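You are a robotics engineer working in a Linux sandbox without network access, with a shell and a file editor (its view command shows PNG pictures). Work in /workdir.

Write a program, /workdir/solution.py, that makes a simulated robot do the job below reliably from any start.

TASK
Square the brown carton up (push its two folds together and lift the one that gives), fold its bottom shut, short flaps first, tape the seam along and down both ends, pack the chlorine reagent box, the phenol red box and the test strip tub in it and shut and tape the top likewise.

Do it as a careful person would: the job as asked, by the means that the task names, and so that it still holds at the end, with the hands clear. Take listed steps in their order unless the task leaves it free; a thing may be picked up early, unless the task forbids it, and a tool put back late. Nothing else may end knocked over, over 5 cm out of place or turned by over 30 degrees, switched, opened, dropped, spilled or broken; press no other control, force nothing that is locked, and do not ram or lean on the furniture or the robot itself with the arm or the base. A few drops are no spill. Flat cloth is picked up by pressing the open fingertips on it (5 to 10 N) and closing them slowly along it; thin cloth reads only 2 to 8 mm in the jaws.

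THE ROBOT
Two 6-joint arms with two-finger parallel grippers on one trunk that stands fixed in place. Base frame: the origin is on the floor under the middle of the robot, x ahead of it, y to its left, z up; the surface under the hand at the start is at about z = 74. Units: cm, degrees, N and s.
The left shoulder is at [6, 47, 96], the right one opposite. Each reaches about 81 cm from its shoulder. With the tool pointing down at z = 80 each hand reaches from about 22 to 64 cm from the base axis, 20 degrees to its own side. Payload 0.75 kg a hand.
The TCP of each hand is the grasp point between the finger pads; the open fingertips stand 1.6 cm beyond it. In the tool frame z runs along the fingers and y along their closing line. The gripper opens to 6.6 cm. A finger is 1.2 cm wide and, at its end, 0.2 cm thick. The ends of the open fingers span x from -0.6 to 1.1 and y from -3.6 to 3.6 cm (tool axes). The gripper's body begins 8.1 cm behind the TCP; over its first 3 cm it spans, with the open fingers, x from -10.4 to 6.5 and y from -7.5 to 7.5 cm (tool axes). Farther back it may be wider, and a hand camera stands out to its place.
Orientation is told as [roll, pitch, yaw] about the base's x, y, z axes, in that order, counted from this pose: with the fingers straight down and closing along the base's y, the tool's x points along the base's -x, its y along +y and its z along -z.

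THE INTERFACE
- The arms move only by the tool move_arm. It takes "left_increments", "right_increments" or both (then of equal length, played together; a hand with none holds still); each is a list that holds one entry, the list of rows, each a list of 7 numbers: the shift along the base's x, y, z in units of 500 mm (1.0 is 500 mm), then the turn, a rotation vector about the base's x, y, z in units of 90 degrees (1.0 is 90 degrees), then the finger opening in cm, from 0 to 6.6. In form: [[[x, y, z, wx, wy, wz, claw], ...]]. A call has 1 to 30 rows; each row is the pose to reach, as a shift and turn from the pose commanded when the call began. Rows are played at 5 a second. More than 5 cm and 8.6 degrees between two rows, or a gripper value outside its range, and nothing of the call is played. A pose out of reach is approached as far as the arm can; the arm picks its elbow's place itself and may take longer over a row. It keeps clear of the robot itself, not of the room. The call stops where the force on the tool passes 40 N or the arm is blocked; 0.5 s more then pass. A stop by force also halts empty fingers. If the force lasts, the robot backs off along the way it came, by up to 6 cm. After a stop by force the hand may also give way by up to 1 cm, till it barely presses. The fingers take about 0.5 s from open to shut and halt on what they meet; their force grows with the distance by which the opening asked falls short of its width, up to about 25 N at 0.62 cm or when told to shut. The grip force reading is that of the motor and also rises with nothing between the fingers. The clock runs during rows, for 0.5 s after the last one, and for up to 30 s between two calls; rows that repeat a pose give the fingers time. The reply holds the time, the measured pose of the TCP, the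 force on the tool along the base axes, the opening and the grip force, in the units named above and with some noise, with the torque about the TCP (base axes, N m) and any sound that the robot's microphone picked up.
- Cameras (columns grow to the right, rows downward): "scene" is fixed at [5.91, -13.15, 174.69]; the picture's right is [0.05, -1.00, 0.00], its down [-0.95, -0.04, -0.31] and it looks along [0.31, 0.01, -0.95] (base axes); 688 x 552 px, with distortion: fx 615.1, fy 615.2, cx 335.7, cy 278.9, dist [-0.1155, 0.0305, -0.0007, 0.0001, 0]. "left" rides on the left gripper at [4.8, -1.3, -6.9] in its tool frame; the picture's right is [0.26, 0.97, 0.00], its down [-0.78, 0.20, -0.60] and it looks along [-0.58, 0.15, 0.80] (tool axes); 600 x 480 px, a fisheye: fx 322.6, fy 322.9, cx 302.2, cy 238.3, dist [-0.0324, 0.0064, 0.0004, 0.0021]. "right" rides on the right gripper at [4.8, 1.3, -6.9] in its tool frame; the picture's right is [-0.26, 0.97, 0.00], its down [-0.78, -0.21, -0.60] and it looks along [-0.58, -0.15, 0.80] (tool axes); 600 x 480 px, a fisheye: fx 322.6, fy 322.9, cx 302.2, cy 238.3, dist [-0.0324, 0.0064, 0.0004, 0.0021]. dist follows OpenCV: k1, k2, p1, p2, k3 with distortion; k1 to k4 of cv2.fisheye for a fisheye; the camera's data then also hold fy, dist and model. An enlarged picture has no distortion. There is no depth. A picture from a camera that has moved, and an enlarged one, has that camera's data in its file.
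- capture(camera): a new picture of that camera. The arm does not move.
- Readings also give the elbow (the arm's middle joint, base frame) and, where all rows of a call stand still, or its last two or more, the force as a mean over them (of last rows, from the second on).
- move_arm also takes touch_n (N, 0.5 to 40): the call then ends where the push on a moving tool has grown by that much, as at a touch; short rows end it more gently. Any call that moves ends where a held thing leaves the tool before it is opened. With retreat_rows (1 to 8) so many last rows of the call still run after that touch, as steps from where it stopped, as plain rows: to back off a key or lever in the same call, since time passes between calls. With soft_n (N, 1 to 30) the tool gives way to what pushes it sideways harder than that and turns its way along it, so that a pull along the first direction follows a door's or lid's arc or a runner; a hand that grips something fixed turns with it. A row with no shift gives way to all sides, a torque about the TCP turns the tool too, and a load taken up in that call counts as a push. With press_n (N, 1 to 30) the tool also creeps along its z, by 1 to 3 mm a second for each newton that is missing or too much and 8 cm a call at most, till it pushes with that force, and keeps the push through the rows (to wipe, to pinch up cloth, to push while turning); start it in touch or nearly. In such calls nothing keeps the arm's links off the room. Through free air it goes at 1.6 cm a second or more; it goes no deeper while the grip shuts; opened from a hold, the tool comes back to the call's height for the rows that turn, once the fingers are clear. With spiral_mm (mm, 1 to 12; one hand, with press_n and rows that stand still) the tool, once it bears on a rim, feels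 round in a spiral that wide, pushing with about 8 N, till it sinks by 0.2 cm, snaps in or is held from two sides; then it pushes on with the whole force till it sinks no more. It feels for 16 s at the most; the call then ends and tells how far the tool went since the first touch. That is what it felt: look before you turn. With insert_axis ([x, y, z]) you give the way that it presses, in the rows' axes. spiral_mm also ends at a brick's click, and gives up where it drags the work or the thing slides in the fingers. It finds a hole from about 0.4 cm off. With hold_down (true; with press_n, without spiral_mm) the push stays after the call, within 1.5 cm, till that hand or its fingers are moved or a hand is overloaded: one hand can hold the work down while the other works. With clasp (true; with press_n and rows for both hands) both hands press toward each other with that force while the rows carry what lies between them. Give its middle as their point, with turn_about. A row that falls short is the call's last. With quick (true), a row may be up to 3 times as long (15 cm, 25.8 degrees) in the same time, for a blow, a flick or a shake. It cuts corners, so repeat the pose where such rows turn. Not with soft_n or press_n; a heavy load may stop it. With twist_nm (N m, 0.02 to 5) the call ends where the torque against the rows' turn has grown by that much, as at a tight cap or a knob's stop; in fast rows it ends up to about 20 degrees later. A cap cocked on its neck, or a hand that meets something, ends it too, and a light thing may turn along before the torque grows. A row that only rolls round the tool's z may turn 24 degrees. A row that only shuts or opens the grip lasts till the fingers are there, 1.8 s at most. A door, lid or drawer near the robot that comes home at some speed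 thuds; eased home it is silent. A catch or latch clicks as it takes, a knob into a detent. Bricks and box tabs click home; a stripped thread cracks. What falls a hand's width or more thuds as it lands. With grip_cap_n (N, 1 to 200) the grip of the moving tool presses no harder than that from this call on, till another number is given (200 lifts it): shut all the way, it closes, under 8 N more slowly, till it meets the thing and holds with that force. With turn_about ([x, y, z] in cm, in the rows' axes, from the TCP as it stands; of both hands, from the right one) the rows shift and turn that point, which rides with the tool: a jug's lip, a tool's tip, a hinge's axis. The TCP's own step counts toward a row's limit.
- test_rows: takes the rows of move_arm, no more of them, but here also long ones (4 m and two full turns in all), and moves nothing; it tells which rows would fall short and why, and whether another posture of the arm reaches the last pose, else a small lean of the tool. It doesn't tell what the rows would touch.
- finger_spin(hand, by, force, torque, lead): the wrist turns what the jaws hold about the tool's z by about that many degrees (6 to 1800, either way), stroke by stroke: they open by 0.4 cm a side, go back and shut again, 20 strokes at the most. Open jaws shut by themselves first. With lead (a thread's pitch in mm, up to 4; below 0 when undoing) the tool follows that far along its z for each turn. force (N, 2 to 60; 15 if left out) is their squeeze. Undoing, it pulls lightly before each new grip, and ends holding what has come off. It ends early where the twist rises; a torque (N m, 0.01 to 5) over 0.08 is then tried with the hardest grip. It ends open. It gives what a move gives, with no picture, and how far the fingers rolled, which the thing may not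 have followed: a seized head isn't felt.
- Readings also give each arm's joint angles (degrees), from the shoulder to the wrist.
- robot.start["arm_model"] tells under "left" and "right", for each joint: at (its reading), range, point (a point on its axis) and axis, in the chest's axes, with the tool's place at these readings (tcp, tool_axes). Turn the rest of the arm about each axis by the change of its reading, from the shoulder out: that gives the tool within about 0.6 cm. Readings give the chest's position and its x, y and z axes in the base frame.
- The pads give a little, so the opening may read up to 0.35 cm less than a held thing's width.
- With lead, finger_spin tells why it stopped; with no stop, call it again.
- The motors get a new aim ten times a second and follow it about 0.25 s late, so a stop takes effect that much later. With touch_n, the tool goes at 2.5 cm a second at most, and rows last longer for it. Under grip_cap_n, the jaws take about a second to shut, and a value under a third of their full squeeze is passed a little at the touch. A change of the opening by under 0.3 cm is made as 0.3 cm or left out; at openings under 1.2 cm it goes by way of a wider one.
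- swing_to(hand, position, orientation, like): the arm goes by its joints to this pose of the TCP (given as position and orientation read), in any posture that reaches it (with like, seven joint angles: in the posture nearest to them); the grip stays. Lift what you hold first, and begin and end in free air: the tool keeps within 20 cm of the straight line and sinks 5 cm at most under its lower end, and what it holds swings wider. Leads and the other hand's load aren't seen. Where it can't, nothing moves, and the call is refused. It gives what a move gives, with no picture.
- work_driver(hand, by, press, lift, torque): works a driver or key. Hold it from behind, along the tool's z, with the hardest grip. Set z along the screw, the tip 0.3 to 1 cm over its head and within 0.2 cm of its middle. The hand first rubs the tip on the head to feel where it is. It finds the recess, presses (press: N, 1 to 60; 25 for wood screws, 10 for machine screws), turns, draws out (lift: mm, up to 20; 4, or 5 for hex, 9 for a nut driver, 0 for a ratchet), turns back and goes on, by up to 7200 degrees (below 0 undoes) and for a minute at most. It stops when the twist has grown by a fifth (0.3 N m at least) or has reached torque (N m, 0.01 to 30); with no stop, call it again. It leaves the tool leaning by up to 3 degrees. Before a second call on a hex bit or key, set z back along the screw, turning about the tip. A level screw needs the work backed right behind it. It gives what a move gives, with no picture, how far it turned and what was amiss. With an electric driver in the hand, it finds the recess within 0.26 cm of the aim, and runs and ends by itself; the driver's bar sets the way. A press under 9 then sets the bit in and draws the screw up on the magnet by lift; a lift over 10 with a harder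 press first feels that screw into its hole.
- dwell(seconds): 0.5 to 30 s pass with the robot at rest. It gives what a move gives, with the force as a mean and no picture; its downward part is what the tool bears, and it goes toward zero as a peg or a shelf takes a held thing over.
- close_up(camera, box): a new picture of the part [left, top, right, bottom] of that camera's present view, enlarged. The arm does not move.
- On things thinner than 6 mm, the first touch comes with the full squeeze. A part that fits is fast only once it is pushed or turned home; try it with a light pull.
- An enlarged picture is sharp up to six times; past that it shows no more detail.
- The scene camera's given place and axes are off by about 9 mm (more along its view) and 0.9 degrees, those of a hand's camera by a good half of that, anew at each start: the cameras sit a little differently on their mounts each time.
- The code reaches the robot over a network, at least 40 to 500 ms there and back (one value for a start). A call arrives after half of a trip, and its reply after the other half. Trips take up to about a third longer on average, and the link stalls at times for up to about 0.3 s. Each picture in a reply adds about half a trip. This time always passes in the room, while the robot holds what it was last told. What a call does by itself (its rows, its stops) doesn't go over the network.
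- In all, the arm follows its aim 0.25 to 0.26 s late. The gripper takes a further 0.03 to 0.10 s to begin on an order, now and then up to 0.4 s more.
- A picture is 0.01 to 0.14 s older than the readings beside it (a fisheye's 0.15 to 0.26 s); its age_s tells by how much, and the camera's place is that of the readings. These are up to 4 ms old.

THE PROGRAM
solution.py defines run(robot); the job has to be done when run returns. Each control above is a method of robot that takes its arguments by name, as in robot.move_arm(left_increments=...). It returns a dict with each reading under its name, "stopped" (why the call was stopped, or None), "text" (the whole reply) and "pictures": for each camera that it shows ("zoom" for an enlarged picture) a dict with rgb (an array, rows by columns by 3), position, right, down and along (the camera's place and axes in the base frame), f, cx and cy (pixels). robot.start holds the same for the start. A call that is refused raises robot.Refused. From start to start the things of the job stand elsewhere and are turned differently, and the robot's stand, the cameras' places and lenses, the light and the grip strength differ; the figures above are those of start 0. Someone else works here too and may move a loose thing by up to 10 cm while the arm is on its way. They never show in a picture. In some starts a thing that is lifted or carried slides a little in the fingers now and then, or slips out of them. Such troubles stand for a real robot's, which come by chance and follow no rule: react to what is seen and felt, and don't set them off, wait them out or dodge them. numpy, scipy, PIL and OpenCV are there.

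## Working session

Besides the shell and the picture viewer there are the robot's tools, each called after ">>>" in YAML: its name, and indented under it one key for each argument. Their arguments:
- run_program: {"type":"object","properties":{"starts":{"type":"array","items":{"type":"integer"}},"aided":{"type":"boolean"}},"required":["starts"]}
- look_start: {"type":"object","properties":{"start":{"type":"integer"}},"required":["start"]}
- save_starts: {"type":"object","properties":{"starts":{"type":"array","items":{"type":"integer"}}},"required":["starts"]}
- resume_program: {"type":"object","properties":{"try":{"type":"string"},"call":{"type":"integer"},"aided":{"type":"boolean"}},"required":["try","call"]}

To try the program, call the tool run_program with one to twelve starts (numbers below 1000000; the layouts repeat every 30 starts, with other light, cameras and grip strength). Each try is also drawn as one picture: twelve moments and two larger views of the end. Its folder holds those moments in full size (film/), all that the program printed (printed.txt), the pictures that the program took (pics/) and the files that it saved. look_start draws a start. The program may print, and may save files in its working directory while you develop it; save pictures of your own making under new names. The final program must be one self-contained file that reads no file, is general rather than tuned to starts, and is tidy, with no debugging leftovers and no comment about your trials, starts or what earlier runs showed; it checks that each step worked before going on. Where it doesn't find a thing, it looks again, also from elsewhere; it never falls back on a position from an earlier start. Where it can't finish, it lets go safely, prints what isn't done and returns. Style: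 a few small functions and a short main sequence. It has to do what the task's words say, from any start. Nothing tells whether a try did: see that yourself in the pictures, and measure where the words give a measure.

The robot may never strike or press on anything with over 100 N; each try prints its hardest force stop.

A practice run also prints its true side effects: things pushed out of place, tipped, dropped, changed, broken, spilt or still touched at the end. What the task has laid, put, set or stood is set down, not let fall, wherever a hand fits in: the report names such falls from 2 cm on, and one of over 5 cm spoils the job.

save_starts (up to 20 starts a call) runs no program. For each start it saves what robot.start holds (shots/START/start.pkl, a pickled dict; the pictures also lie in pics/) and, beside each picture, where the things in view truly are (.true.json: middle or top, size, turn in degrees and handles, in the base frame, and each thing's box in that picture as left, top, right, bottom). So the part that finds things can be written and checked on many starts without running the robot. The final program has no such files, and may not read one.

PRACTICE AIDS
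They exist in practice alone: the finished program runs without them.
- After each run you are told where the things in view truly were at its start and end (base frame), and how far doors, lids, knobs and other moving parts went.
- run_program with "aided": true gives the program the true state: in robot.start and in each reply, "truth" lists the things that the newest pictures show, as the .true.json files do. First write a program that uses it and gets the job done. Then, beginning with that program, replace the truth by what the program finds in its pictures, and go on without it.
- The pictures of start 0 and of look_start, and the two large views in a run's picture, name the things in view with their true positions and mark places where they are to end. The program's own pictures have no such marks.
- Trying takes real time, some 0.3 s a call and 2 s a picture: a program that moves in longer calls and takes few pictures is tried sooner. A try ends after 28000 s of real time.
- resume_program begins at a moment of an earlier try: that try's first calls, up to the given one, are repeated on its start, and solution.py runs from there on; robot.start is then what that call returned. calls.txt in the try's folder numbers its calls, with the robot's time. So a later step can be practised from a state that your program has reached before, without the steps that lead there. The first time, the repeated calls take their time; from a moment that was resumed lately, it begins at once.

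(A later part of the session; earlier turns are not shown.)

```bash
cd /workdir && cat see.py
```

```text
# ---------------------------------------------------------------- pictures

CARD, MAGENTA, ORANGE, TEAL, BLUE = (37, 0.075), (-12, 0.08), (33, 0.09), (185, 0.09), (-144, 0.09)  # hue, strength
CORNERS = np.array(list(product((0, 1), repeat=3)), float)
EDGES = np.array([[i, j] for i in range(8) for j in range(i) if np.abs(CORNERS[i] - CORNERS[j]).sum() == 1])
GRID = np.stack(np.meshgrid(np.arange(14, 72, 0.5), np.arange(-85, 50, 0.5), TABLE), -1)[:, :, 0]

# shape(x) gives a thing's blocks for x = (x, y, yaw, ...); the last `blanks` of them hide its tints.
Model = namedtuple("Model", "shape tints blanks")


def sample(image, pixels):
    """The image's values at an array of pixels (rows x columns x 2)."""
    pixels = pixels.astype(np.float32)
    return cv2.remap(image, pixels[..., 0], pixels[..., 1], cv2.INTER_LINEAR, borderMode=cv2.BORDER_CONSTANT)


def edge_points(blocks):
    ends = blocks[:, EDGES]
    return ends[:, :, :1] + (ends[:, :, 1:] - ends[:, :, :1]) * np.linspace(0, 1, 13)[:, None]


def silhouette(model, pixels, size):
    mask = np.zeros(size, np.uint8)
    for i, one in enumerate(pixels):
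        hull = cv2.convexHull((np.clip(one.reshape(-1, 2), -3000, 3000) * 16).astype(np.int32))
        cv2.fillConvexPoly(mask, hull, 255 * (i < len(pixels) - model.blanks), shift=4)
    return mask


class View:
    """A picture of a hand's camera, and where that sat."""

    def __init__(self, picture, arm):
        self.lens, self.arm, self.q = picture, arm, arm.q
        p, R = arm.forward(self.q)
        self.at = R.T @ (picture["position"] - p)
        self.axes = R.T @ np.column_stack([picture["right"], picture["down"], picture["along"]])
        self.colours = self.balanced(cv2.GaussianBlur(picture["rgb"].astype(np.float32), (0, 0), 0.8))
        self.chroma = self.colours / (self.colours.sum(-1, keepdims=True) + 0.2) @ np.column_stack(
            [unit([2, -1, -1]), unit([0, 1, -1])]).astype(np.float32)
        dark = (self.colours.max(-1) < np.clip(0.5 - 3 * norm(self.chroma), 0.21, 0.33)).astype(np.uint8)
        self.hidden = cv2.dilate(cv2.erode(dark, np.ones((9, 9))), np.ones((15, 15))) > 0
        self.scores = {}

    @property
    def pose(self):
        errors = self.arm.errors
        return within(self.arm.pose_at(self.q), self.at + errors[:3], turn(errors[3:6]) @ self.axes)

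    def project(self, points):
        (p, R), lens, k = self.pose, self.lens, self.lens["dist"]
        x, y, z = np.moveaxis((points - p) @ R, -1, 0)
        r = np.hypot(x, y) + 1e-9
        t = np.minimum(np.arctan2(r, z), 1.5)
        t = t * (1 + k[0] * t ** 2 + k[1] * t ** 4 + k[2] * t ** 6 + k[3] * t ** 8)
        return np.stack([lens["f"] * x / r * t + lens["cx"], lens["fy"] * y / r * t + lens["cy"]], -1)

    def shows(self, pixels):
        return ((pixels >= 3) & (pixels < vec(*self.lens["rgb"].shape[1::-1]) - 4)).all(-1)

    def balanced(self, rgb):
        """Colours as shares of those of the bare table."""
        pixels = self.project(GRID[40:226, 14:88])
        seen = sample(rgb, pixels)[self.shows(pixels)]
        seen = seen[seen.max(1) < 250]
        if len(seen) < 20:
            seen = rgb.reshape(-1, 3)
        self.arm.whites.append(np.median(seen[seen.min(1) >= 0.6 * np.percentile(seen.min(1), 90)], axis=0))
        return rgb / np.median(self.arm.whites[:15], axis=0).astype(np.float32)

    def score(self, tints):
        """Above 0 where the picture has one of these tints, and not a number on the dark robot."""
        if tints not in self.scores:
            parts = [(self.chroma @ vec(cos(hue), sin(hue)) - strength, self.chroma @ vec(-sin(hue), cos(hue)))
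                     for hue, strength in tints]
            score = np.max([along - 2 * np.maximum(np.abs(across) - 0.03, 0) for along, across in parts], axis=0)
            score = cv2.morphologyEx(score.astype(np.float32), cv2.MORPH_CLOSE, np.ones((3, 3)))
            self.scores[tints] = np.where(self.hidden, np.nan, score).astype(np.float32)
        return self.scores[tints]

    def ignore(self, thing):
        """Treat the part of the picture that a thing takes up as hidden."""
        mask = silhouette(thing.model, self.project(edge_points(thing.model.shape(thing.x))), self.hidden.shape)
        self.hidden, self.scores = self.hidden | (cv2.dilate(mask, np.ones((13, 13))) > 0), {}

    def agreement(self, model, points):
        """The tinted area in a silhouette, less the rest of it and what is tinted around it, in square cm."""
        pixels = self.project(points)
        scale = self.lens["f"] / norm(points[0, 0, 0] - self.pose[0])
        margin = int(scale) + 1
        low = np.maximum(pixels.min((0, 1, 2)).astype(int) - margin, 0)
        high = np.maximum(pixels.max((0, 1, 2)).astype(int) + margin, 0)
        tinted = np.sign(self.score(model.tints)[low[1]:high[1], low[0]:high[0]])
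        if not tinted.size:
            return 0
        mask = silhouette(model, pixels - low, tinted.shape)
        around = cv2.dilate(mask, np.ones((2 * margin, 2 * margin))) > mask
        return (np.nansum(tinted[mask > 0]) - np.sum(tinted[around] > 0)) / scale ** 2

    def match(self, model, points, reach):
        """Of the outline's points: index, normal, way along it to the tint's border, and weight."""
        pixels = self.project(points)
        mask, along = silhouette(model, pixels, self.hidden.shape), np.gradient(pixels, axis=2)
        along[:, :, [0, -1]] = 0
        along, pixels = along.reshape(-1, 2), pixels.reshape(-1, 2)
        normals = along[:, ::-1] * (1, -1) / (norm(along)[:, None] + 1e-9)
        sides = sample(mask, pixels[:, None] + normals[:, None] * vec(-1.5, 1.5)[:, None]) / 255
        normals *= np.sign(sides[:, :1] - sides[:, 1:])
        slack = np.hypot(0.7, 30 / norm(points - self.pose[0]).reshape(-1, 1))  # pixels a step: more from near
        steps = np.arange(-reach - 2.5, reach + 3)
        lines = pixels[:, None] + (normals * slack)[:, None] * steps[:, None]
        profile = np.where(self.shows(lines), sample(self.score(model.tints), lines), np.nan)
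        seen = (np.ptp(sides, axis=1) > 0.8) & np.isfinite(profile[:, reach + 1:reach + 5]).all(1)
        profile, steps = np.clip(profile[seen], -0.12, 0.15), steps[2:-3] + 0.5
        drop = np.nan_to_num(profile[:, :-3] - profile[:, 3:])
        before, here, after = drop[:, :-2], drop[:, 1:-1], drop[:, 2:]
        border = (here > np.maximum(before, after)) & (here > 0.04) & (profile[:, :-5] > 0)
        ways = np.where(border, steps + (after - before) / np.maximum(4 * here - 2 * (before + after), 1e-6), 1e3)
        way = ways[np.arange(len(ways)), (border * here / (1 + (steps / reach) ** 2)).argmax(1)]
        return np.flatnonzero(seen), (normals / slack)[seen], way, np.minimum(norm(along / slack)[seen] / 5, 1)


def fit(views, model, guess, spread, reaches=(12, 8, 5, 3, 3)):
    """The x near the guess whose outline suits the views best, and the share of it that they bear out."""
    x = np.array(guess, float)
    for reach in reaches:
        points = edge_points(model.shape(x))
        matches = [view.match(model, points, reach) for view in views]

        def outline(x):
            points = edge_points(model.shape(x)).reshape(-1, 3)
            return np.concatenate([(view.project(points[index]) * normals).sum(1)
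                                   for view, (index, normals, *_) in zip(views, matches)])

        here = outline(x)
        slopes = np.column_stack([(outline(x + step) - here) * 100 for step in np.diag(spread) / 100])
        ways, worth = (np.concatenate([match[k] for match in matches]) for k in (2, 3))
        step = np.zeros(len(x))
        for _ in range(6):
            weighted = slopes.T * worth / (1 + ((slopes @ step - ways) / (reach / 3)) ** 2) ** 2 / reach ** 2 * 4
            step = np.linalg.solve(weighted @ slopes + np.eye(len(x)), weighted @ ways - (x - guess) / spread)
        x = x + step * spread
    return x, worth @ (np.abs(ways) < 2.5) / (worth.sum() + 5)


def climb(views, model, x, steps):
    """Go by ever finer steps to the best agreement. Gives it and its x."""
    def agreement(x):
        points = edge_points(model.shape(x))[:, :, ::4]
        return sum(view.agreement(model, points) for view in views)

    best, moves = agreement(x), np.diag(steps)
    for scale in (1, 0.5, 0.25):
        for _ in range(10):
            last = best
            for move in np.vstack([moves, -moves]) * scale:
                value = agreement(x + move)
                if value > best:
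                    x, best = x + move, value
            if best == last:
                break
    return best, x


def patches(view, tints, height, area):
    """The middles of the tinted patches at this height over the table that have about this area."""
    pixels = view.project(GRID + Z * height)
    tinted = (sample(view.score(tints), pixels) > 0) & view.shows(pixels)
    _, _, stats, middles = cv2.connectedComponentsWithStats(tinted.astype(np.uint8))
    sizes = stats[1:, cv2.CC_STAT_AREA] / 4 / area
    return [GRID[0, 0, :2] + middles[1 + i] / 2 for i in np.argsort(np.abs(np.log(sizes)))[:6] if 0.25 < sizes[i] < 5]


# ---------------------------------------------------------------- shapes

LENGTH, WIDTH, FLAP, CARD_THICKNESS = 22.35, 15.35, 7.5, 0.35  # of the carton, between the middles of its walls


def block(origin, a, b, c):
    """The corners of a block, from one of them and its three edges."""
    return origin + CORNERS @ np.array([a, b, c])


def box(low, high):
    return block(vec(*low), *np.diag(vec(*high) - low))


def drum(x, y, radius, low, high):
    """An upright cylinder, as blocks that cross."""
    bar = box((-radius, -radius * 0.2, low), (radius, radius * 0.2, high))
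    return [point((vec(x, y, 0), rot(Z, angle)), bar) for angle in np.arange(0, 180, 22.5)]


def rigid(blocks, *tints, blanks=0):
    return Model(lambda x: point(on_table(*x[:3]), blocks), tints, blanks)


def lying_shape(x):
    """The carton on its front wall, its bottom towards -x and its end walls raised by the angle x[3]."""
    rise = vec(0, -cos(x[3]), sin(x[3])) * 15.17
    left, right = vec(0, 11.13, 0.175), vec(0, -10.95 - 0.2 * sin(x[3]), 0.175)
    lift, blocks = Z * CARD_THICKNESS * cos(x[3]), []
    for start, way, hinge in ((left, right - left, 5.1), (left + lift, rise, 4.75),
                              (left + lift + rise, right - left, 5.1), (right, rise, 4.75)):
        across, inset = np.cross(unit(way), X) * CARD_THICKNESS, unit(way) * 0.4
        blocks.append(block(start - across / 2 - X * 5.05, X * 10.1, way, across))
        blocks += [block(start - across / 2 + end * hinge + inset, end * (FLAP + 0.05), way - 2 * inset, across)
                   for end in (X, -X)]
    return point(on_table(*x[:3]), blocks)


def standing(hinge):
    """The carton upright, its seam along y; x[3:] are the angles of its short flaps, then of its long ones."""
    def shape(x):
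        blocks = [box((-7.75, -11.25, hinge - 10.1), (7.75, 11.25, hinge)), box((-7.8, -10.7, 0), (7.8, 10.7, hinge)),
                  box((-7.2, -11.3, 0.4), (7.2, 11.3, hinge))]
        for out, angle in zip((Y, -Y, X, -X), x[3:]):
            short, along = abs(out[1]), np.cross(Z, out)
            half, span = (LENGTH / 2, WIDTH / 2 - 0.4) if short else (WIDTH / 2, LENGTH / 2 - 0.4)
            way, across = Z * cos(angle) - out * sin(angle), (out * cos(angle) + Z * sin(angle)) * CARD_THICKNESS
            start = out * half + Z * (hinge - 0.4 * short) - along * span - across / 2
            blocks.append(block(start, way * FLAP, along * 2 * span, across))
        return point(on_table(*x[:3]), blocks)
    return Model(shape, (CARD,), 0)


def packet(length, width, height, tint):
    """A box whose top is white but for a stripe."""
    return rigid([box((-length / 2, -width / 2, 0), (length / 2, width / 2, height)),
                  box((-length / 2, -width / 2, height), (length / 2, 0.08 * width, height))], tint, blanks=1)


class Thing:
    """Something on the table: x is where it was last seen, and spread how far off that may be."""

    proof = 0.6  # the share of its outline that the pictures must bear out

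    def __init__(self, name, model, middle, area, yaws, angles=()):
        self.name, self.model, self.middle, self.area, self.yaws = name, model, vec(*middle), area, yaws
        self.x, self.spread = vec(0, 0, 0, *angles), vec(1.5, 1.5, 8, *[12] * len(angles))

    @property
    def pose(self):
        return on_table(*self.x[:3])

    def at(self, local, axes):
        return within(self.pose, local, axes)

    def clears(self, place, room):
        """Whether it keeps out of the rectangle that reaches so far to either side of a place."""
        outline = self.model.shape(self.x)[..., :2].reshape(-1, 2)
        return ((outline.min(0) > place + room) | (outline.max(0) < place - room)).any()

    def stayed(self, views):
        x, support = fit(views, self.model, self.x, np.r_[self.spread[:3], np.ones(len(self.x) - 3)])
        return support > 0.35 and norm(x[:2] - self.x[:2]) < 1.4

    def guesses(self, views):
        """The poses all over the table that agree best with the views, the best first."""
        places = [place for view in views for place in patches(view, self.model.tints, self.middle[2], self.area)]
        starts = [vec(*(place - (rot(Z, yaw) @ self.middle)[:2]), yaw, *self.x[3:])
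                  for place, yaw in product(places, self.x[2] + vec(*self.yaws))]
        peaks = [climb(views, self.model, x, self.spread) for x in [self.x, *starts]]
        return [x for _, x in sorted(peaks, key=lambda peak: -peak[0])[:3]]

    def find(self, views):
        """Look for it where it was, then all over the table. Gives how far it has moved."""
        fits = [fit(views, self.model, self.x, self.spread) if views else (self.x, 0)]
        if views and fits[0][1] < 0.68:
            fits += [fit(views, self.model, guess, self.spread) for guess in self.guesses(views)]
        x, support = max(fits, key=lambda result: result[1])
        if support < self.proof:
            raise Trouble(f"the {self.name} is not to be seen")
        moved, self.x = norm(x[:2] - self.x[:2]), x
        return moved


class Carton(Thing):
    """The carton. While it lies, it has no hinge height."""

    def __init__(self):
        super().__init__("carton", Model(lying_shape, (CARD,), 0), (0, -7.5, 1), 900, (-30, 0, 30), [2])
        self.hinge, self.filled = None, 0

    def stands(self, x, y, yaw, hinge):
        """Take it to stand here, with the hinges of its upright flaps at this height over the table."""
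        super().__init__("carton", standing(hinge), (0, 0, hinge), 700, (-30, 0, 30), [0] * 4)
        self.x[:3], self.hinge = (x, y, yaw), hinge

    def facing(self, local, axes):
        """A pose from the middle of its hinges' plane, with y towards its left wall."""
        return within(raised(on_table(*self.x[:2], wrap(self.x[2], 90)), self.hinge), local, axes)


class Item(Thing):
    """Something to pack. Without a length it is round."""

    proof, squeeze = 0.45, 10

    def __init__(self, name, tint, width, height, length=None):
        self.round, self.width, self.height, self.length = not length, width, height, length or width
        if self.round:
            super().__init__(name, rigid(drum(0, 0, width / 2, 0, height), tint), (0, 0, height / 2), 28, [0])
        else:
            model = packet(length, width, height, tint)
            super().__init__(name, model, (0, 0.5, height - 0.5), 0.6 * length * width, range(0, 360, 30))

    def stowed(self):
        return min(norm(self.x[:2] - slot) for slot in SLOTS) < 2 and (self.round or abs(wrap(self.x[2], 180)) < 15)


def contents():
    return [Item("chlorine reagent box", MAGENTA, 4.8, 3.4, 9.5), Item("phenol red box", ORANGE, 4.4, 3.0, 7.5),
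            Item("test strip tub", TEAL, 4.85, 4.5)]


class Gun(Thing):
    """The tape gun. It lies on its plate, its nose towards x."""

    proof, width, squeeze = 0.5, 2.3, 200
    home = None  # the pose that it has to be brought back to

    def __init__(self):
        blocks = [box((-15.35, -2.95, 1.6), (-2.3, -0.45, 4.2)), *drum(4, 0.9, 5.4, 0.6, 5.4)]
        super().__init__("tape gun", rigid(blocks, ORANGE, BLUE), (0.5, 0, 3), 140, (-30, 0, 30))
```

```bash
cd /workdir && sed -n 1,345p job.py
```

```text
# ---------------------------------------------------------------- common moves

WORK = vec(40, -2, 84)
SHUT_TIP, LOWER_TIP = vec(0.2, 0, 1.6), vec(0.2, -3.4, 1.6)
BODY = box((-10.4, -7.5, -14), (6.5, 7.5, -8.1))  # of the gripper, in the tool's frame


def leaning(arm, angle):
    """The fingers down, closing along y and leaning towards the other arm."""
    return rot(X, -arm.side * angle) @ DOWN


def fits(arm, pose):
    """Whether the TCP can take this pose with the gripper clear of the table and of the robot's base."""
    x, _, z = point(pose, BODY).T
    return arm.reaches(pose) and z.min() > TABLE + 2 and ((x > 19.5) | (z > 84.2)).all()


def aimed(arm, target, axes, distance):
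    """The pose from which a hand's camera sees a target clear of the fingers."""
    sight = axes @ unit([-0.25, 0.08 * arm.side, 1])
    return target - sight * distance - axes @ vec(4.8, -1.3 * arm.side, -6.9), axes


def set_hand(arm, opening, tip=ZERO):
    arm.grip, arm.tip = opening, tip


def rise(rig, *arms, height=101):
    """Take the hands straight up, as far as they reach."""
    routes = {}
    for arm in arms:
        poses = [raised(arm.aim, lift) for lift in np.arange(0, height - arm.aim[0][2], 1)]
        routes[arm] = [arm.aim, *filter(arm.reaches, poses)][-1:]
    rig.move(routes, push=dict.fromkeys(arms, ZERO))


def withdraw(rig, *arms):
    """Take empty hands up and to the places from where they watch the work."""
    rise(rig, *arms)
    for arm in arms:
        set_hand(arm, OPEN)
    rig.swing({arm: aimed(arm, WORK, leaning(arm, 48), 46) for arm in arms}, hold=2)
    for arm in arms:
        arm.resync()


def watch(rig, thing):
    withdraw(rig, *rig.arms)
    thing.find(rig.look(*rig.arms))


def hover(rig, thing, goals, height):
    """Bring the tips over their goals, make sure that the thing is still there, and lower them nearly."""
    rig.swing({arm: raised(goal, height) for arm, goal in goals.items()}, hold=2)
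    if not thing.stayed(rig.look(*rig.free)):
        raise Trouble(f"the {thing.name} was moved")
    rig.move({arm: [raised(goal, 1.5)] for arm, goal in goals.items()}, hold=1)
    rig.settle(*goals)


def survey(rig, arm, place, leans, known=(), distance=38):
    """Pictures of a place on the table with the hand leaning forward and inward, the known things left out."""
    views = []
    for forward, inward in leans:
        pose = aimed(arm, vec(*place, TABLE), rot(Y, -forward) @ leaning(arm, inward), distance)
        if fits(arm, pose):
            rig.swing({arm: pose}, hold=2)
            views += rig.look(arm)
    for view, other in product(views, known):
        view.ignore(other)
    return views


def search(rig, arm, thing, places, known=()):
    """Look for a thing from one place after another, and then at it from all sides."""
    leans = [(0, 25), (0, 55), (35, 10), (0, -5)]
    for lean, place in product(leans, [thing.x[:2]] * int(thing.x[:2].any()) + places):
        with suppress(Trouble):
            thing.find(survey(rig, arm, place, [lean], known))
            return thing.find(survey(rig, arm, thing.x[:2], leans, known))
    raise Trouble(f"the {thing.name} is nowhere to be seen")


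# ---------------------------------------------------------------- getting ready

ARM_ERRORS = vec(*[0.35] * 6, 0.6, 0.6, 0.6, 2, 2, 2, 0.5, 0.5, 0.5)
SIGHTS = [(0, 0, -110), (-20, 60, -110), (20, 60, -110), (35, 60, -110), (20, 30, -55), (-20, 60, -55),
          (0, 60, 55), (-20, 30, 55), (0, 0, 55), (-20, 60, 110), (20, 30, 110), (35, 30, 110)]
SLOTS = [vec(x, y) for y in (16, 26, 18, 24, 21) for x in (27, 54)]  # places that no work on the carton comes near
ITEM_AREA = [(42, 16), (34, 24), (50, 4), (50, 28), (34, 2)]


def park(rig, *arms):
    for arm in arms:
        set_hand(arm, OPEN)
    rig.swing({arm: (vec(30, 52 * arm.side, 104), leaning(arm, 20)) for arm in arms}, hold=2)


def calibrate(rig, carton):
    """Learn where the cameras and the joints' zeros truly are from pictures of the flat carton."""
    park(rig, *rig.arms)
    views = [view for y in (-30, -18, -6) for view in survey(rig, rig.right, (36, y), [(0, 25)], distance=46)]
    carton.x = carton.guesses(views)[0]
    park(rig, rig.right)
    middle, views = point(carton.pose, carton.middle), []
    for arm in rig.arms:
        for forward, inward, roll in SIGHTS:
            axes = rot(Y, -forward) @ leaning(arm, inward) @ rot(Z, roll * arm.side)
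            poses = [aimed(arm, middle, axes, distance) for distance in (30, 38, 46, 56)]
            for pose in [pose for pose in poses if pose[0][0] > 26 and pose[0][2] > 89 and fits(arm, pose)][:1]:
                rig.swing({arm: pose}, hold=2)
                views += rig.look(arm)
        park(rig, arm)

    def shape(x):
        rig.left.errors, rig.right.errors = np.split(x[3:], 2)
        return lying_shape([*x[:3], 2])

    for twist in (0, 20, -20, 40, -40):
        _, guess = climb(views, carton.model, vec(*carton.x[:2], carton.x[2] + twist, 2), vec(2, 2, 8, 0))
        x, support = fit(views, Model(shape, (CARD,), 0), np.r_[guess[:3], np.zeros(30)],
                         np.r_[5, 5, 8, ARM_ERRORS, ARM_ERRORS], (50, 40, 30, 30, 20, 20, 12, 12, 8, 5, 3, 3))
        shape(x if support > 0.7 else 0 * x)
        if support > 0.7:
            carton.x = vec(*x[:3], 2)
            return
    raise Trouble("the pictures of the carton do not agree")


def pick(rig, arm, item, hold):
    """Take an item in the hand; hold is the TCP's pose in the item's frame."""
    set_hand(arm, OPEN)
    rig.swing({arm: backed(item.at(*hold), 12)}, hold=2)
    if item.find(rig.look(arm)) > 2:
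        raise Trouble(f"the {item.name} was moved")
    rig.go(arm, backed(item.at(*hold), 5), hold=1)
    rig.settle(arm)
    rig.go(arm, item.at(*hold), speed=1.5, hold=1)
    rig.clench(arm, 0, item.squeeze)
    check_held(arm, item)


def has(arm, item):
    return arm.grip == 0 and abs(arm.width - item.width) < 0.8


def check_held(arm, item):
    if not has(arm, item):
        raise Trouble(f"the {item.name} is not in the hand")


@contextmanager
def holding(rig, arm, item, hold):
    """Pick an item up for some work. Where that fails, put it back."""
    pick(rig, arm, item, hold)
    try:
        yield
    except Trouble:
        if has(arm, item):
            rise(rig, arm)
            rig.swing({arm: raised(item.at(*hold), 16)}, speed=3)
            put(rig, arm, item, hold, item.pose)
        raise


def put(rig, arm, item, hold, place):
    """Lower the item in the hand onto its place and let go."""
    pose = within(place, *hold)
    rig.go(arm, raised(pose, 2), hold=1)
    rig.settle(arm)
    check_held(arm, item)
    rig.go(arm, pose, speed=1, hold=1)
    rig.clench(arm, min(OPEN, item.width + 1.6))
    item.x = vec(*place[0][:2], heading(place[1][:, 0]))


def ways_to_move(arm, item, spots, things):
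    """The grips, most upright first, that take an item to one of the free spots, and its pose there."""
    outward, room = unit((item.pose[0] - arm.shoulder) * (1, 1, 0)), vec(item.length / 2 + 1, 4.6)
    free = [spot for spot in spots if all(thing.clears(spot, room) for thing in things if thing is not item)]
    if item.round:
        item.x[2] = heading(outward)
    yaws = arm.side * vec(-30, -60, -90) if item.round else (0, 180)
    for tilt, flip, spot, yaw in product(range(0, 56, 5), (0, 180), free, yaws):
        lean = rot(np.cross(outward, Z) @ item.pose[1], tilt)
        hold, place = (Z * (item.height - 0.4), lean @ rot(Z, flip) @ DOWN), on_table(*spot, yaw)
        ends = item.at(*hold), within(place, *hold)
        if abs(arm.solve(ends[1])[5]) < 120 and all(
                fits(arm, pose) and arm.reaches(raised(pose, 6), backed(pose, 12)) for pose in ends):
            yield arm, item, hold, place


def clear_table(rig, carton, items):
    """Set the items aside, each in a slot and lengthwise. What the left hand cannot reach, the right one passes."""
    for item in items:
        search(rig, rig.left, item, ITEM_AREA, [carton])
    for _ in range(7):
        loose, things = [item for item in items if not item.stowed()], [carton, *items]
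        if not loose:
            return
        ways = chain(*[ways_to_move(rig.left, item, SLOTS, things) for item in loose],
                     *[ways_to_move(rig.right, item, item.x[:2] + vec((-8, 8), (-3, 9), (-11, 3)), things)
                       for item in loose])
        for arm, item, hold, place in islice(ways, 1):
            park(rig, rig.left if arm is rig.right else rig.right)
            with holding(rig, arm, item, hold):
                rig.shift(arm, Z * 6)
                rig.swing({arm: raised(within(place, *hold), 6)}, speed=3)
                put(rig, arm, item, hold, place)
            set_hand(arm, OPEN)
            rig.go(arm, backed(arm.aim, 12), hold=2)
            item.find(rig.look(arm))
    raise Trouble("the items cannot be set aside")


def drag(rig, carton):
    """Slide the flat carton to where both hands can work on it."""
    def finger(arm, pose, height=0.8):
        return within(pose, (0, 10 * arm.side - 4, height), leaning(arm, 15 + 15 * arm.side))

    goal = vec(44.2, -1, -2)
    for _ in range(6):
        watch(rig, carton)
        lack = goal - carton.x[:3]
        if (np.abs(lack) < (1.1, 2, 5)).all():
            return
        end = goal + np.clip(lack, (-0.3, -0.8, -4), (0.3, 0.8, 4))  # the fingers trail
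        stations = on_table(end[0], min(carton.x[1], end[1]), end[2]), on_table(*end)
        arms = [arm for arm in rig.arms if arm.reaches(*[finger(arm, pose, 9) for pose in (carton.pose, *stations)])]
        for arm in arms:
            set_hand(arm, 0 if arm is rig.left else OPEN, SHUT_TIP)
        hover(rig, carton, {arm: finger(arm, carton.pose) for arm in arms}, 8)
        for arm in arms:
            rig.bear(arm, -Z * 6, 3)
        rig.move({arm: [finger(arm, pose, arm.aim[0][2] - TABLE) for pose in stations] for arm in arms},
                 speed=1.2, hold=2)
    raise Trouble("the carton does not slide into place")


# ---------------------------------------------------------------- squaring up

def loosen(rig, carton):
    """Pin the lower layer and lift the right fold, so that the carton no longer lies dead flat."""
    left, right = rig.arms
    for arm in rig.arms:
        set_hand(arm, OPEN, LOWER_TIP)
    hover(rig, carton, {left: carton.at((-13.8, 4, 0), rot(Y, -35) @ rot(Z, -90) @ DOWN),
                        right: carton.at((-8.5, -28, 0), leaning(right, 42))}, 10)
    across, along, _ = carton.pose[1].T
    for arm in rig.arms:
        rig.bear(arm, -Z * 3, 3)
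        rig.shift(arm, Z * (0.6 if arm is left else 0.2), push=ZERO, hold=1)
        rig.settle(arm)
    rig.shift(left, across * 2, speed=0.5, hold=1)
    rig.bear(left, -Z * 6, 2)
    rig.shift(right, along * 3.5, speed=0.7, hold=1)
    start, axes = right.aim
    arc = [(start + (along * (1 - cos(angle)) + Z * sin(angle)) * 15, axes) for angle in (0, 10, 20, 30)]
    rig.go(right, *arc, speed=1, hold=10)
    rig.go(right, *arc[::-1], (start - along * 4.5 + Z * 0.3, axes), speed=1.5)
    rig.shift(left, Z * 1.2 - across * 0.6, Z * 6 - across, push=ZERO)


def stop_left_fold(rig, carton, ready):
    """Set the left fingers against the left fold, and bring the right ones to the pose that is given."""
    set_hand(rig.left, 0, SHUT_TIP)
    hover(rig, carton, {rig.left: carton.at((0, 11.9, 0), leaning(rig.left, 45)), rig.right: raised(ready, -1.5)}, 8)
    rig.bear(rig.left, -Z * 3, 3)


def clear_left_fold(rig, carton):
    rig.shift(rig.left, carton.pose[1] @ (0, 2, 3), carton.pose[1] @ (0, 12, 14), push=ZERO)


def push_folds(rig, carton):
    """Push the two folds together, and lift the right one as it gives."""
    def finger(angle, out=0):
        place = vec(0, -9.7 - out - 15.2 * cos(angle), max(0.9, 15.2 * sin(angle) - 1.2))
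        return carton.at(place, DOWN)

    set_hand(rig.right, 0, SHUT_TIP)
    stop_left_fold(rig, carton, finger(carton.x[3], 3))
    rig.go(rig.right, *map(finger, np.linspace(carton.x[3], 80, 12)), speed=0.8, hold=1)
    rig.wait(4)
    rig.go(rig.right, *[finger(angle, out) for angle, out in ((70, 0.5), (55, 1.5), (45, 3), (45, 8))], speed=1.5)
    clear_left_fold(rig, carton)
    carton.x[3] = 45


def overbend(rig, carton, farthest):
    """Take the right fold between the fingers and lead it past square, for it springs back."""
    def corner(angle, radius):
        place = vec(0, -10.5 - radius * cos(angle), 0.35 + radius * sin(angle))
        return carton.at(place, leaning(right, 90 - max(42, angle / 2 + 5)))

    right, first = rig.right, min(carton.x[3], 88)
    set_hand(right, 2.4)
    stop_left_fold(rig, carton, backed(corner(first, 15.6), 4))
    rig.go(right, *[corner(angle, 15.4) for angle in np.linspace(first, 88, 7)], corner(88, 15), speed=1)
    clear_left_fold(rig, carton)
    rig.go(right, *[corner(angle, 15.2) for angle in np.linspace(95, farthest, 6)], speed=1, hold=1)
    rig.wait(5)
    rig.go(right, *[corner(angle, 15.8) for angle in np.linspace(farthest, 85, 6)], speed=1.5)
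    rig.go(right, backed(right.aim, 5))
    carton.x[3] = 88


def square(rig, carton):
    farthest = 128
    for _ in range(9):
        watch(rig, carton)
        if carton.x[3] > 86:
            return
        if carton.x[3] < 5.5:
            drag(rig, carton)
            loosen(rig, carton)
        elif carton.x[3] < 28:
            push_folds(rig, carton)
        else:
            overbend(rig, carton, farthest)
            farthest = min(farthest + 5, 135)
    raise Trouble("the carton does not stay square")


# ---------------------------------------------------------------- turning the carton

ON_FLAPS, ON_BOTTOM = 17.7, 10.5  # the heights of the upper hinges
ACROSS, ALONG, TURNED = vec(39, 0, 0), vec(36.5, -7, 80), vec(37, -2, -90)  # the places where it is worked on


def roll(rig, carton, half, force, start, end):
    """Clasp the carton between the fingertips of both hands, lift it, roll it about y and set it down.

    start and end hold the point between the hands, the yaw, the roll and the tilt of the fingers.
    The tilt is small, for else the fingers' slippery shells touch the carton and not their pads.
    """
    def hand(arm, x, y, z, yaw, angle, tilt, out=0):
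        axes = rot(Y, angle) @ np.column_stack([-Z, X * arm.side, -Y * arm.side]) @ rot(Y, tilt)
        return within((vec(x, y, z), rot(Z, yaw)), Y * arm.side * (half + out), axes)

    def check_clasp():
        if (rig.right.error - rig.left.error)[1] > force / 7:
```

```bash
cd /workdir && sed -n 346,669p job.py; cat main.py
```

```text
            raise Trouble("the carton is not between the hands")

    for arm in rig.arms:
        set_hand(arm, 0, SHUT_TIP)
    rig.swing({arm: raised(hand(arm, *start, 9), 10) for arm in rig.arms})
    hover(rig, carton, {arm: hand(arm, *start, 9) for arm in rig.arms}, 1.5)
    rig.both(hand, [(*start, 3), (*start, 0.8)], speed=1.5)
    rig.both(hand, [start], push={arm: -Y * arm.side * force for arm in rig.arms}, hold=2)
    check_clasp()
    aloft = np.linspace(start, end, 13)
    aloft[:, 2] = TABLE + 19.5
    rig.both(hand, aloft[:1], speed=0.8)
    check_clasp()
    rig.both(hand, aloft[1:], speed=1.5)
    check_clasp()
    rig.both(hand, [end], speed=0.8, hold=2)
    rig.both(hand, [(*end, 1)], push=dict.fromkeys(rig.arms, ZERO))
    rig.both(hand, [(*end, 5)], speed=1.5)


def stand(rig, carton):
    """Stand the lying carton on its top flaps."""
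    watch(rig, carton)
    if not carton.hinge:
        middle = point(carton.pose, (-3.6, 0.1 - 7.85 * cos(carton.x[3]), 7.85))
        roll(rig, carton, 11.35, 5, (*middle, carton.x[2], 0, 8), (*ACROSS[:2], TABLE + 16.1, 0, 90, 0))
        carton.stands(*ACROSS, ON_FLAPS)


def turn_over(rig, carton):
    """Stand the carton on its taped bottom."""
    watch(rig, carton)
    start = (*carton.x[:2], TABLE + 11.4, wrap(carton.x[2], 90), 180, -5)
    roll(rig, carton, 7.85, 8, start, (*TURNED[:2], TABLE + 6.7, 0, 0, 8))
    carton.stands(*TURNED, ON_BOTTOM)


def swivel(rig, carton, goal):
    """Take the carton by a long flap and bring it round to the goal."""
    for _ in range(4):
        watch(rig, carton)
        if (np.abs(carton.x[:3] - goal) < (1.2, 1.5, 4)).all():
            return
        arm = rig.left if carton.x[2] + goal[2] < -10 else rig.right
        hold = vec(-WIDTH / 2, 0, carton.hinge + FLAP - 1.7), leaning(arm, 12) @ rot(Z, -90 * arm.side)
        set_hand(arm, 5)
        hover(rig, carton, {arm: carton.at(*hold)}, 5.5)
        rig.go(arm, carton.at(*hold), speed=1.5)
        rig.clench(arm, 0, 15)
        way = [within(on_table(*x), *hold) for x in np.linspace(carton.x[:3], goal, 7)]
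        rig.go(arm, *[raised(pose, 0.6) for pose in way], way[-1], speed=1.5, hold=2)
        rig.clench(arm, 5)
        carton.x[:3] = goal
    raise Trouble("the carton does not turn into place")


# ---------------------------------------------------------------- folding

def fold_short_flaps(rig, carton):
    """Bend both short flaps far down into the carton and hold them there, so that they come to rest level."""
    def finger(arm, inward, height):
        axes = leaning(arm, 5) @ rot(Z, -45 * arm.side)
        return carton.facing((0, arm.side * (LENGTH / 2 - inward), height - 0.4), axes)

    for _ in range(3):
        swivel(rig, carton, ACROSS)
        if min(carton.x[3:5]) > 55:
            return
        for arm in rig.arms:
            set_hand(arm, 0, SHUT_TIP)
        hover(rig, carton, {arm: finger(arm, -2.5, 4) for arm in rig.arms}, 10)
        arc = [(4 * sin(angle), 4 * cos(angle)) for angle in range(-30, 121, 15)]
        rig.both(finger, [*arc, (2.6, -3.8), (2.2, -4.4)], speed=1, hold=1)
        rig.wait(25)
        rig.both(finger, [(3.5, -3), (3, 4), (0, 10)], speed=1.5)
        carton.x[3:5] = 88
    raise Trouble("the short flaps do not stay down")


def fold_long_flaps(rig, carton):
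    """Bend the long flaps down one after the other, each against the other hand, and hold them there."""
    def finger(arm, *places):
        inward, height = places[arm is rig.left]
        return carton.facing((0, arm.side * (7.85 - inward), 0.2 + height), leaning(arm, 45))

    arc = [(0.3, 4.6), (1.5, 4.5), (3, 4.3), (4.3, 3.8), (5, 2.8), (5, 1.5), (4.7, 0.2)]
    brace = [0.3, 1, 1.7, 2, 1.7, 1, 0.3]
    swivel(rig, carton, ALONG)
    for _ in range(3):
        if min(carton.x[5:]) > 30:
            return
        for arm in rig.arms:
            set_hand(arm, OPEN, vec(0.2, -3.3 * arm.side, 1.6))
        start = (-2.5, 4.6), (-2.5, 3)
        hover(rig, carton, {arm: finger(arm, *start) for arm in rig.arms}, 10)
        rig.both(finger, [start, *[(place, (more, 3)) for place, more in zip(arc, brace)],
                          *[((4.7 + more, 0.2), place) for place, more in zip(arc, brace)]], speed=0.7, hold=1)
        rig.wait(25)
        rig.both(finger, [(place, place) for place in ((3.5, 2), (2, 5), (-4, 9))], speed=1.5)
        carton.x[5:] = 48
        watch(rig, carton)
    raise Trouble("the long flaps do not stay down")


# ---------------------------------------------------------------- taping

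GUN_AREA = [(40, -52), (46, -62), (34, -42)]
GRASP, ROLLER = vec(-4.9, -1.7, 2.2), vec(13.75, -4.65, 3)  # in the gun's frame
UPRIGHT = np.column_stack([-Z, X, -Y])  # the gun's axes at work
CARRY = vec(32, -50, 99), DOWN
# The gun pivots between the pads. The hand's pitch to it when the handle rests on the camera, and at work:
RESTING, WORKING = 36.5, -15
HOLDING = 17  # the force with which the left hand holds the carton down
ROLLER_TIP = (ROLLER - GRASP) @ rot(Y, -WORKING) @ DOWN


def roller(carton, place, lean, pitch=WORKING):
    """The pose of the right hand's tip that puts the gun's roller at this place of the carton."""
    axes = rot(Y, -pitch) @ DOWN
    return within(carton.facing(place, rot(Y, -lean) @ UPRIGHT), GRASP - ROLLER + axes @ ROLLER_TIP, axes)


def take_gun(rig, gun):
    arm = rig.right
    search(rig, arm, gun, GUN_AREA)
    pick(rig, arm, gun, (GRASP + X * 0.5, DOWN))
    gun.home = gun.home or gun.pose
    arm.load, arm.load_at = Z * 4.4, vec(-6.5, 2.5, 1)


def return_gun(rig, gun):
    """Lay the gun down where it was taken. Its nose comes down first."""
    def over(ahead, height):
        return within(gun.home, GRASP + (ahead, 0, height), DOWN)

    arm = rig.right
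    rise(rig, *rig.arms, height=98)
    arm.tip = ZERO
    rig.swing({arm: CARRY}, speed=2.5)
    rig.go(arm, over(0, 17), over(3.5, 12), speed=1.5)
    rig.go(arm, over(1.5, 7), speed=0.8)
    arm.load = ZERO
    rig.go(arm, over(0, 1.5), over(0, 0), speed=0.8, hold=2)
    check_held(arm, gun)
    rig.clench(arm, OPEN)
    gun.x, gun.home = vec(*gun.home[0][:2], heading(gun.home[1][:, 0])), None
    rig.go(arm, backed(arm.aim, 12), hold=2)


def hold_shut(rig, carton):
    """Press the long flaps down at the near end, a finger of the left hand on each."""
    def fingers(height):
        return carton.facing((-8, 0, height), rot(Y, -20) @ rot(Z, 180) @ DOWN)

    arm = rig.left
    set_hand(arm, OPEN, SHUT_TIP)
    hover(rig, carton, {arm: fingers(5)}, 3)
    for arm.grip, height in ((OPEN, 4), (5.6, 3), (4.8, 1.8), (4.8, 0.8)):
        rig.go(arm, fingers(height), speed=0.6)
    rig.bear(arm, -Z * HOLDING, 3)
    carton.x[5:] = 90


def set_gun(rig, carton):
    """With the gun's plate against the carton's side, turn the hand to its working pitch."""
    arm = rig.right
    set_hand(arm, 0, ROLLER_TIP)
    rig.swing({arm: roller(carton, (1, -20, 0), 5, RESTING)}, speed=2.5)
    rig.go(arm, roller(carton, (1, -12, -2), 5, RESTING), speed=2, hold=1)
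    rig.settle(arm)
    rig.clench(arm, 0, 10)
    rig.go(arm, *[roller(carton, (1, -10.7, -2), 5, pitch) for pitch in np.linspace(RESTING, WORKING - 1, 7)],
           speed=1.2, hold=2)
    rig.clench(arm, 0)
    rig.go(arm, roller(carton, (3, -13, -2), 5), roller(carton, (14.5, -13, -3), 9),
           roller(carton, (14.5, 0, -5), 9), speed=1.5, hold=1)
    rig.settle(arm)


def tape_end(rig, carton, end, start, finish):
    """Roll tape over the far (1) or the near (-1) end wall; start and finish are the roller's height and lean."""
    def wall(off, height, lean):
        return roller(carton, (end * (12.7 + off), 0, height), lean)

    (left, right), out = rig.arms, carton.facing(ZERO, np.eye(3))[1][:, 0] * end
    for force in (6, 7, 8):
        rips, depth = rig.rips, force * (0.28 if end > 0 else 0.1)  # the gun gives in the fingers
        rig.go(right, wall(1, *start), speed=1, hold=1)
        rig.move({right: [wall(-depth, *start)], left: [left.aim]},
                 push={right: -out * force, left: out * 3 - Z * HOLDING}, speed=0.5, hold=2)
        rig.go(right, wall(-depth, *finish), speed=0.4, hold=1)
        rig.move({right: [wall(0.3, *finish)], left: [left.aim]}, push={right: ZERO, left: -Z * HOLDING}, speed=0.5)
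        if rig.rips >= rips + 2:
            return
    raise Trouble("the tape does not stick to the end wall")


def tape_seam(rig, carton):
    """Roll the tape on along the seam, the left hand making way. Gives the roller's height there."""
    def seam(along, height, lean=11):
        return roller(carton, (along, 0, height), lean)

    def finger(*place):
        return carton.facing(place, leaning(left, 45) @ rot(Z, 135))

    (left, right), rips = rig.arms, rig.rips
    rig.go(right, seam(12.8, 2.4, 9), seam(11.8, 3.3), seam(10.2, 3.3), speed=0.6, hold=1)
    rig.bear(right, -Z * 8, 3)
    top = right.aim[0][2] - TABLE - carton.hinge
    rig.go(right, seam(1, top), speed=0.4, hold=1)
    rig.go(left, raised(left.aim, 3), finger(-8, 12, 5), push=ZERO)
    rig.go(right, seam(-10.8, top), speed=0.4, hold=1)
    if rig.rips < rips + 5:
        raise Trouble("the tape does not stick to the seam")
    left.grip = 0
    rig.go(left, finger(5, 12, 5), finger(5, 3.5, 3), finger(5, 3.5, 1), speed=2)
    rig.bear(left, -Z * HOLDING, 3)
    rig.go(right, seam(-11, top + 0.6), push=ZERO, speed=0.5)
    rig.go(right, seam(-11.5, top + 0.8, 50), seam(-13.3, top, 55), speed=1.2)
    return top


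def lay_strip(rig, carton, gun):
    """Lay one strip up the far end, along the seam and down the near end."""
    left, right = rig.arms
    rig.go(right, gun.at(GRASP + (3.5, 0, 11), DOWN), raised(right.aim, 17), CARRY, speed=1.5)
    hold_shut(rig, carton)
    check_held(right, gun)
    set_gun(rig, carton)
    check_held(right, gun)
    tape_end(rig, carton, 1, (-5, -2), (0, 5))
    top = tape_seam(rig, carton)
    tape_end(rig, carton, -1, (top - 3.7, 57), (top - 6.6, 57))
    rig.go(right, roller(carton, (-14.5, 0, 0), 50), roller(carton, (-14.5, 0, 4), 45),
           roller(carton, (-8, -18, 6), 15), speed=2)
    rig.shift(left, Z * 4, Y * 10 + Z * 3, push=ZERO)


def tape(rig, carton, gun):
    watch(rig, carton)
    take_gun(rig, gun)
    try:
        lay_strip(rig, carton, gun)
    finally:
        if has(rig.right, gun):
            return_gun(rig, gun)
        rig.right.load = ZERO
    if gun.home:
        raise Trouble("the tape gun is not back in its place")
    watch(rig, carton)
    if min(carton.x[5:]) < 80:
        raise Trouble("the tape does not hold the flaps down")


# ---------------------------------------------------------------- packing

FLOOR = 0.75  # of the carton, over the table
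SLANT = rot(Y, -26) @ DOWN  # at this lean the gripper fits between the long flaps


def filled(rig, carton):
    """Look into the carton. Gives the area, in square cm, that is not bare card."""
    arm = rig.left
    rig.swing({arm: aimed(arm, vec(*carton.x[:2] - (1, 0), TABLE + 4), rot(Y, 10) @ leaning(arm, 12), 27)}, hold=2)
    view, = rig.look(arm)
    inside = np.stack(np.meshgrid(np.arange(-7, 7, 0.5), np.arange(-10.5, 10.5, 0.5), 4), -1)[:, :, 0]
    return np.sum(sample(view.score((CARD,)), view.project(point(carton.pose, inside))) < -0.02) / 4


def lower_in(rig, carton, item, stations):
    """Lower the item in the hand into the carton at the first of these places along it, and go on to the others.

    The gripper is nearly as long as the carton, so the item in the hand has to shove another to the end.
    """
    def inside(along, height, across=2.5):
        return carton.facing((along, -across, FLOOR + height - carton.hinge), rot(Z, -90) @ SLANT)

    arm = rig.left
    rig.shift(arm, Z * 20)
    rig.swing({arm: inside(0, 22.5, 3.3)}, speed=3, hold=1)
    check_held(arm, item)
    rig.settle(arm)
    rig.go(arm, inside(0, 9.5, 3.3), inside(stations[0], 8.5), speed=1.5, hold=1)
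    rig.settle(arm)
    rig.go(arm, *[inside(along, 5) for along in stations], inside(stations[-1], max(item.height + 0.3, 3.7)),
           speed=0.8, hold=2)
    rig.clench(arm, item.width + 1)
    rig.go(arm, inside(stations[-1], 7), inside(0, 9.5, 3.3), inside(0, 21, 3.3), speed=2)


def pack(rig, carton, items, stations):
    """Pack the first of these items."""
    item = items[0]
    for _ in range(3):
        swivel(rig, carton, TURNED)
        area = filled(rig, carton)
        if area > carton.filled + 8:
            carton.filled = area
            return
        clear_table(rig, carton, items)
        item.x[2] *= not item.round
        grip = vec(max(0, item.length / 2 - 3.2), 0, item.height)
        holds = [(rot(Z, flip) @ grip, rot(Z, flip) @ SLANT) for flip in (0, 180)]
        with holding(rig, rig.left, item, min(holds, key=lambda hold: abs(backed(item.at(*hold), 10)[0][0] - 41))):
            lower_in(rig, carton, item, stations)
    raise Trouble(f"the {item.name} is not in the carton")


def work(rig, carton, items, gun):
    return [("find the carton", calibrate, carton),
            ("set the items aside", clear_table, carton, items),
            ("slide the carton into place", drag, carton),
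            ("square the carton up", square, carton),
            ("stand the carton bottom up", stand, carton),
            ("fold the short bottom flaps", fold_short_flaps, carton),
            ("fold the long bottom flaps", fold_long_flaps, carton),
            ("tape the bottom", tape, carton, gun),
            ("turn the carton over", turn_over, carton),
            ("pack the chlorine reagent box", pack, carton, items, [-3]),
            ("pack the phenol red box", pack, carton, items[1:], [3, -3.4, 3.3]),
            ("pack the test strip tub", pack, carton, items[2:], [-2.4, -1.9]),
            ("fold the short top flaps", fold_short_flaps, carton),
            ("fold the long top flaps", fold_long_flaps, carton),
            ("tape the top", tape, carton, gun)]


def recover(rig):
    """Let go and get clear."""
    for arm in rig.arms:
        with suppress(Trouble):
            rig.clench(arm, OPEN)
            rig.go(arm, backed(arm.aim, 2.5), push=ZERO)
    with suppress(Trouble):
        withdraw(rig, *rig.arms)


def attempt(rig, step, *things):
    """Do a step, and begin it anew where it fails."""
    for remaining in (3, 2, 1, 0):
        try:
            return step(rig, *things)
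        except Trouble:
            recover(rig)
            if not remaining:
                raise


def run(robot):
    rig = Rig(robot)
    steps = work(rig, Carton(), contents(), Gun())
    for i, (_, step, *things) in enumerate(steps):
        try:
            attempt(rig, step, *things)
        except (Trouble, robot.Refused) as trouble:
            print(f"Stopped, because {trouble}. Not done:", "; ".join(name for name, *_ in steps[i:]))
            return
```

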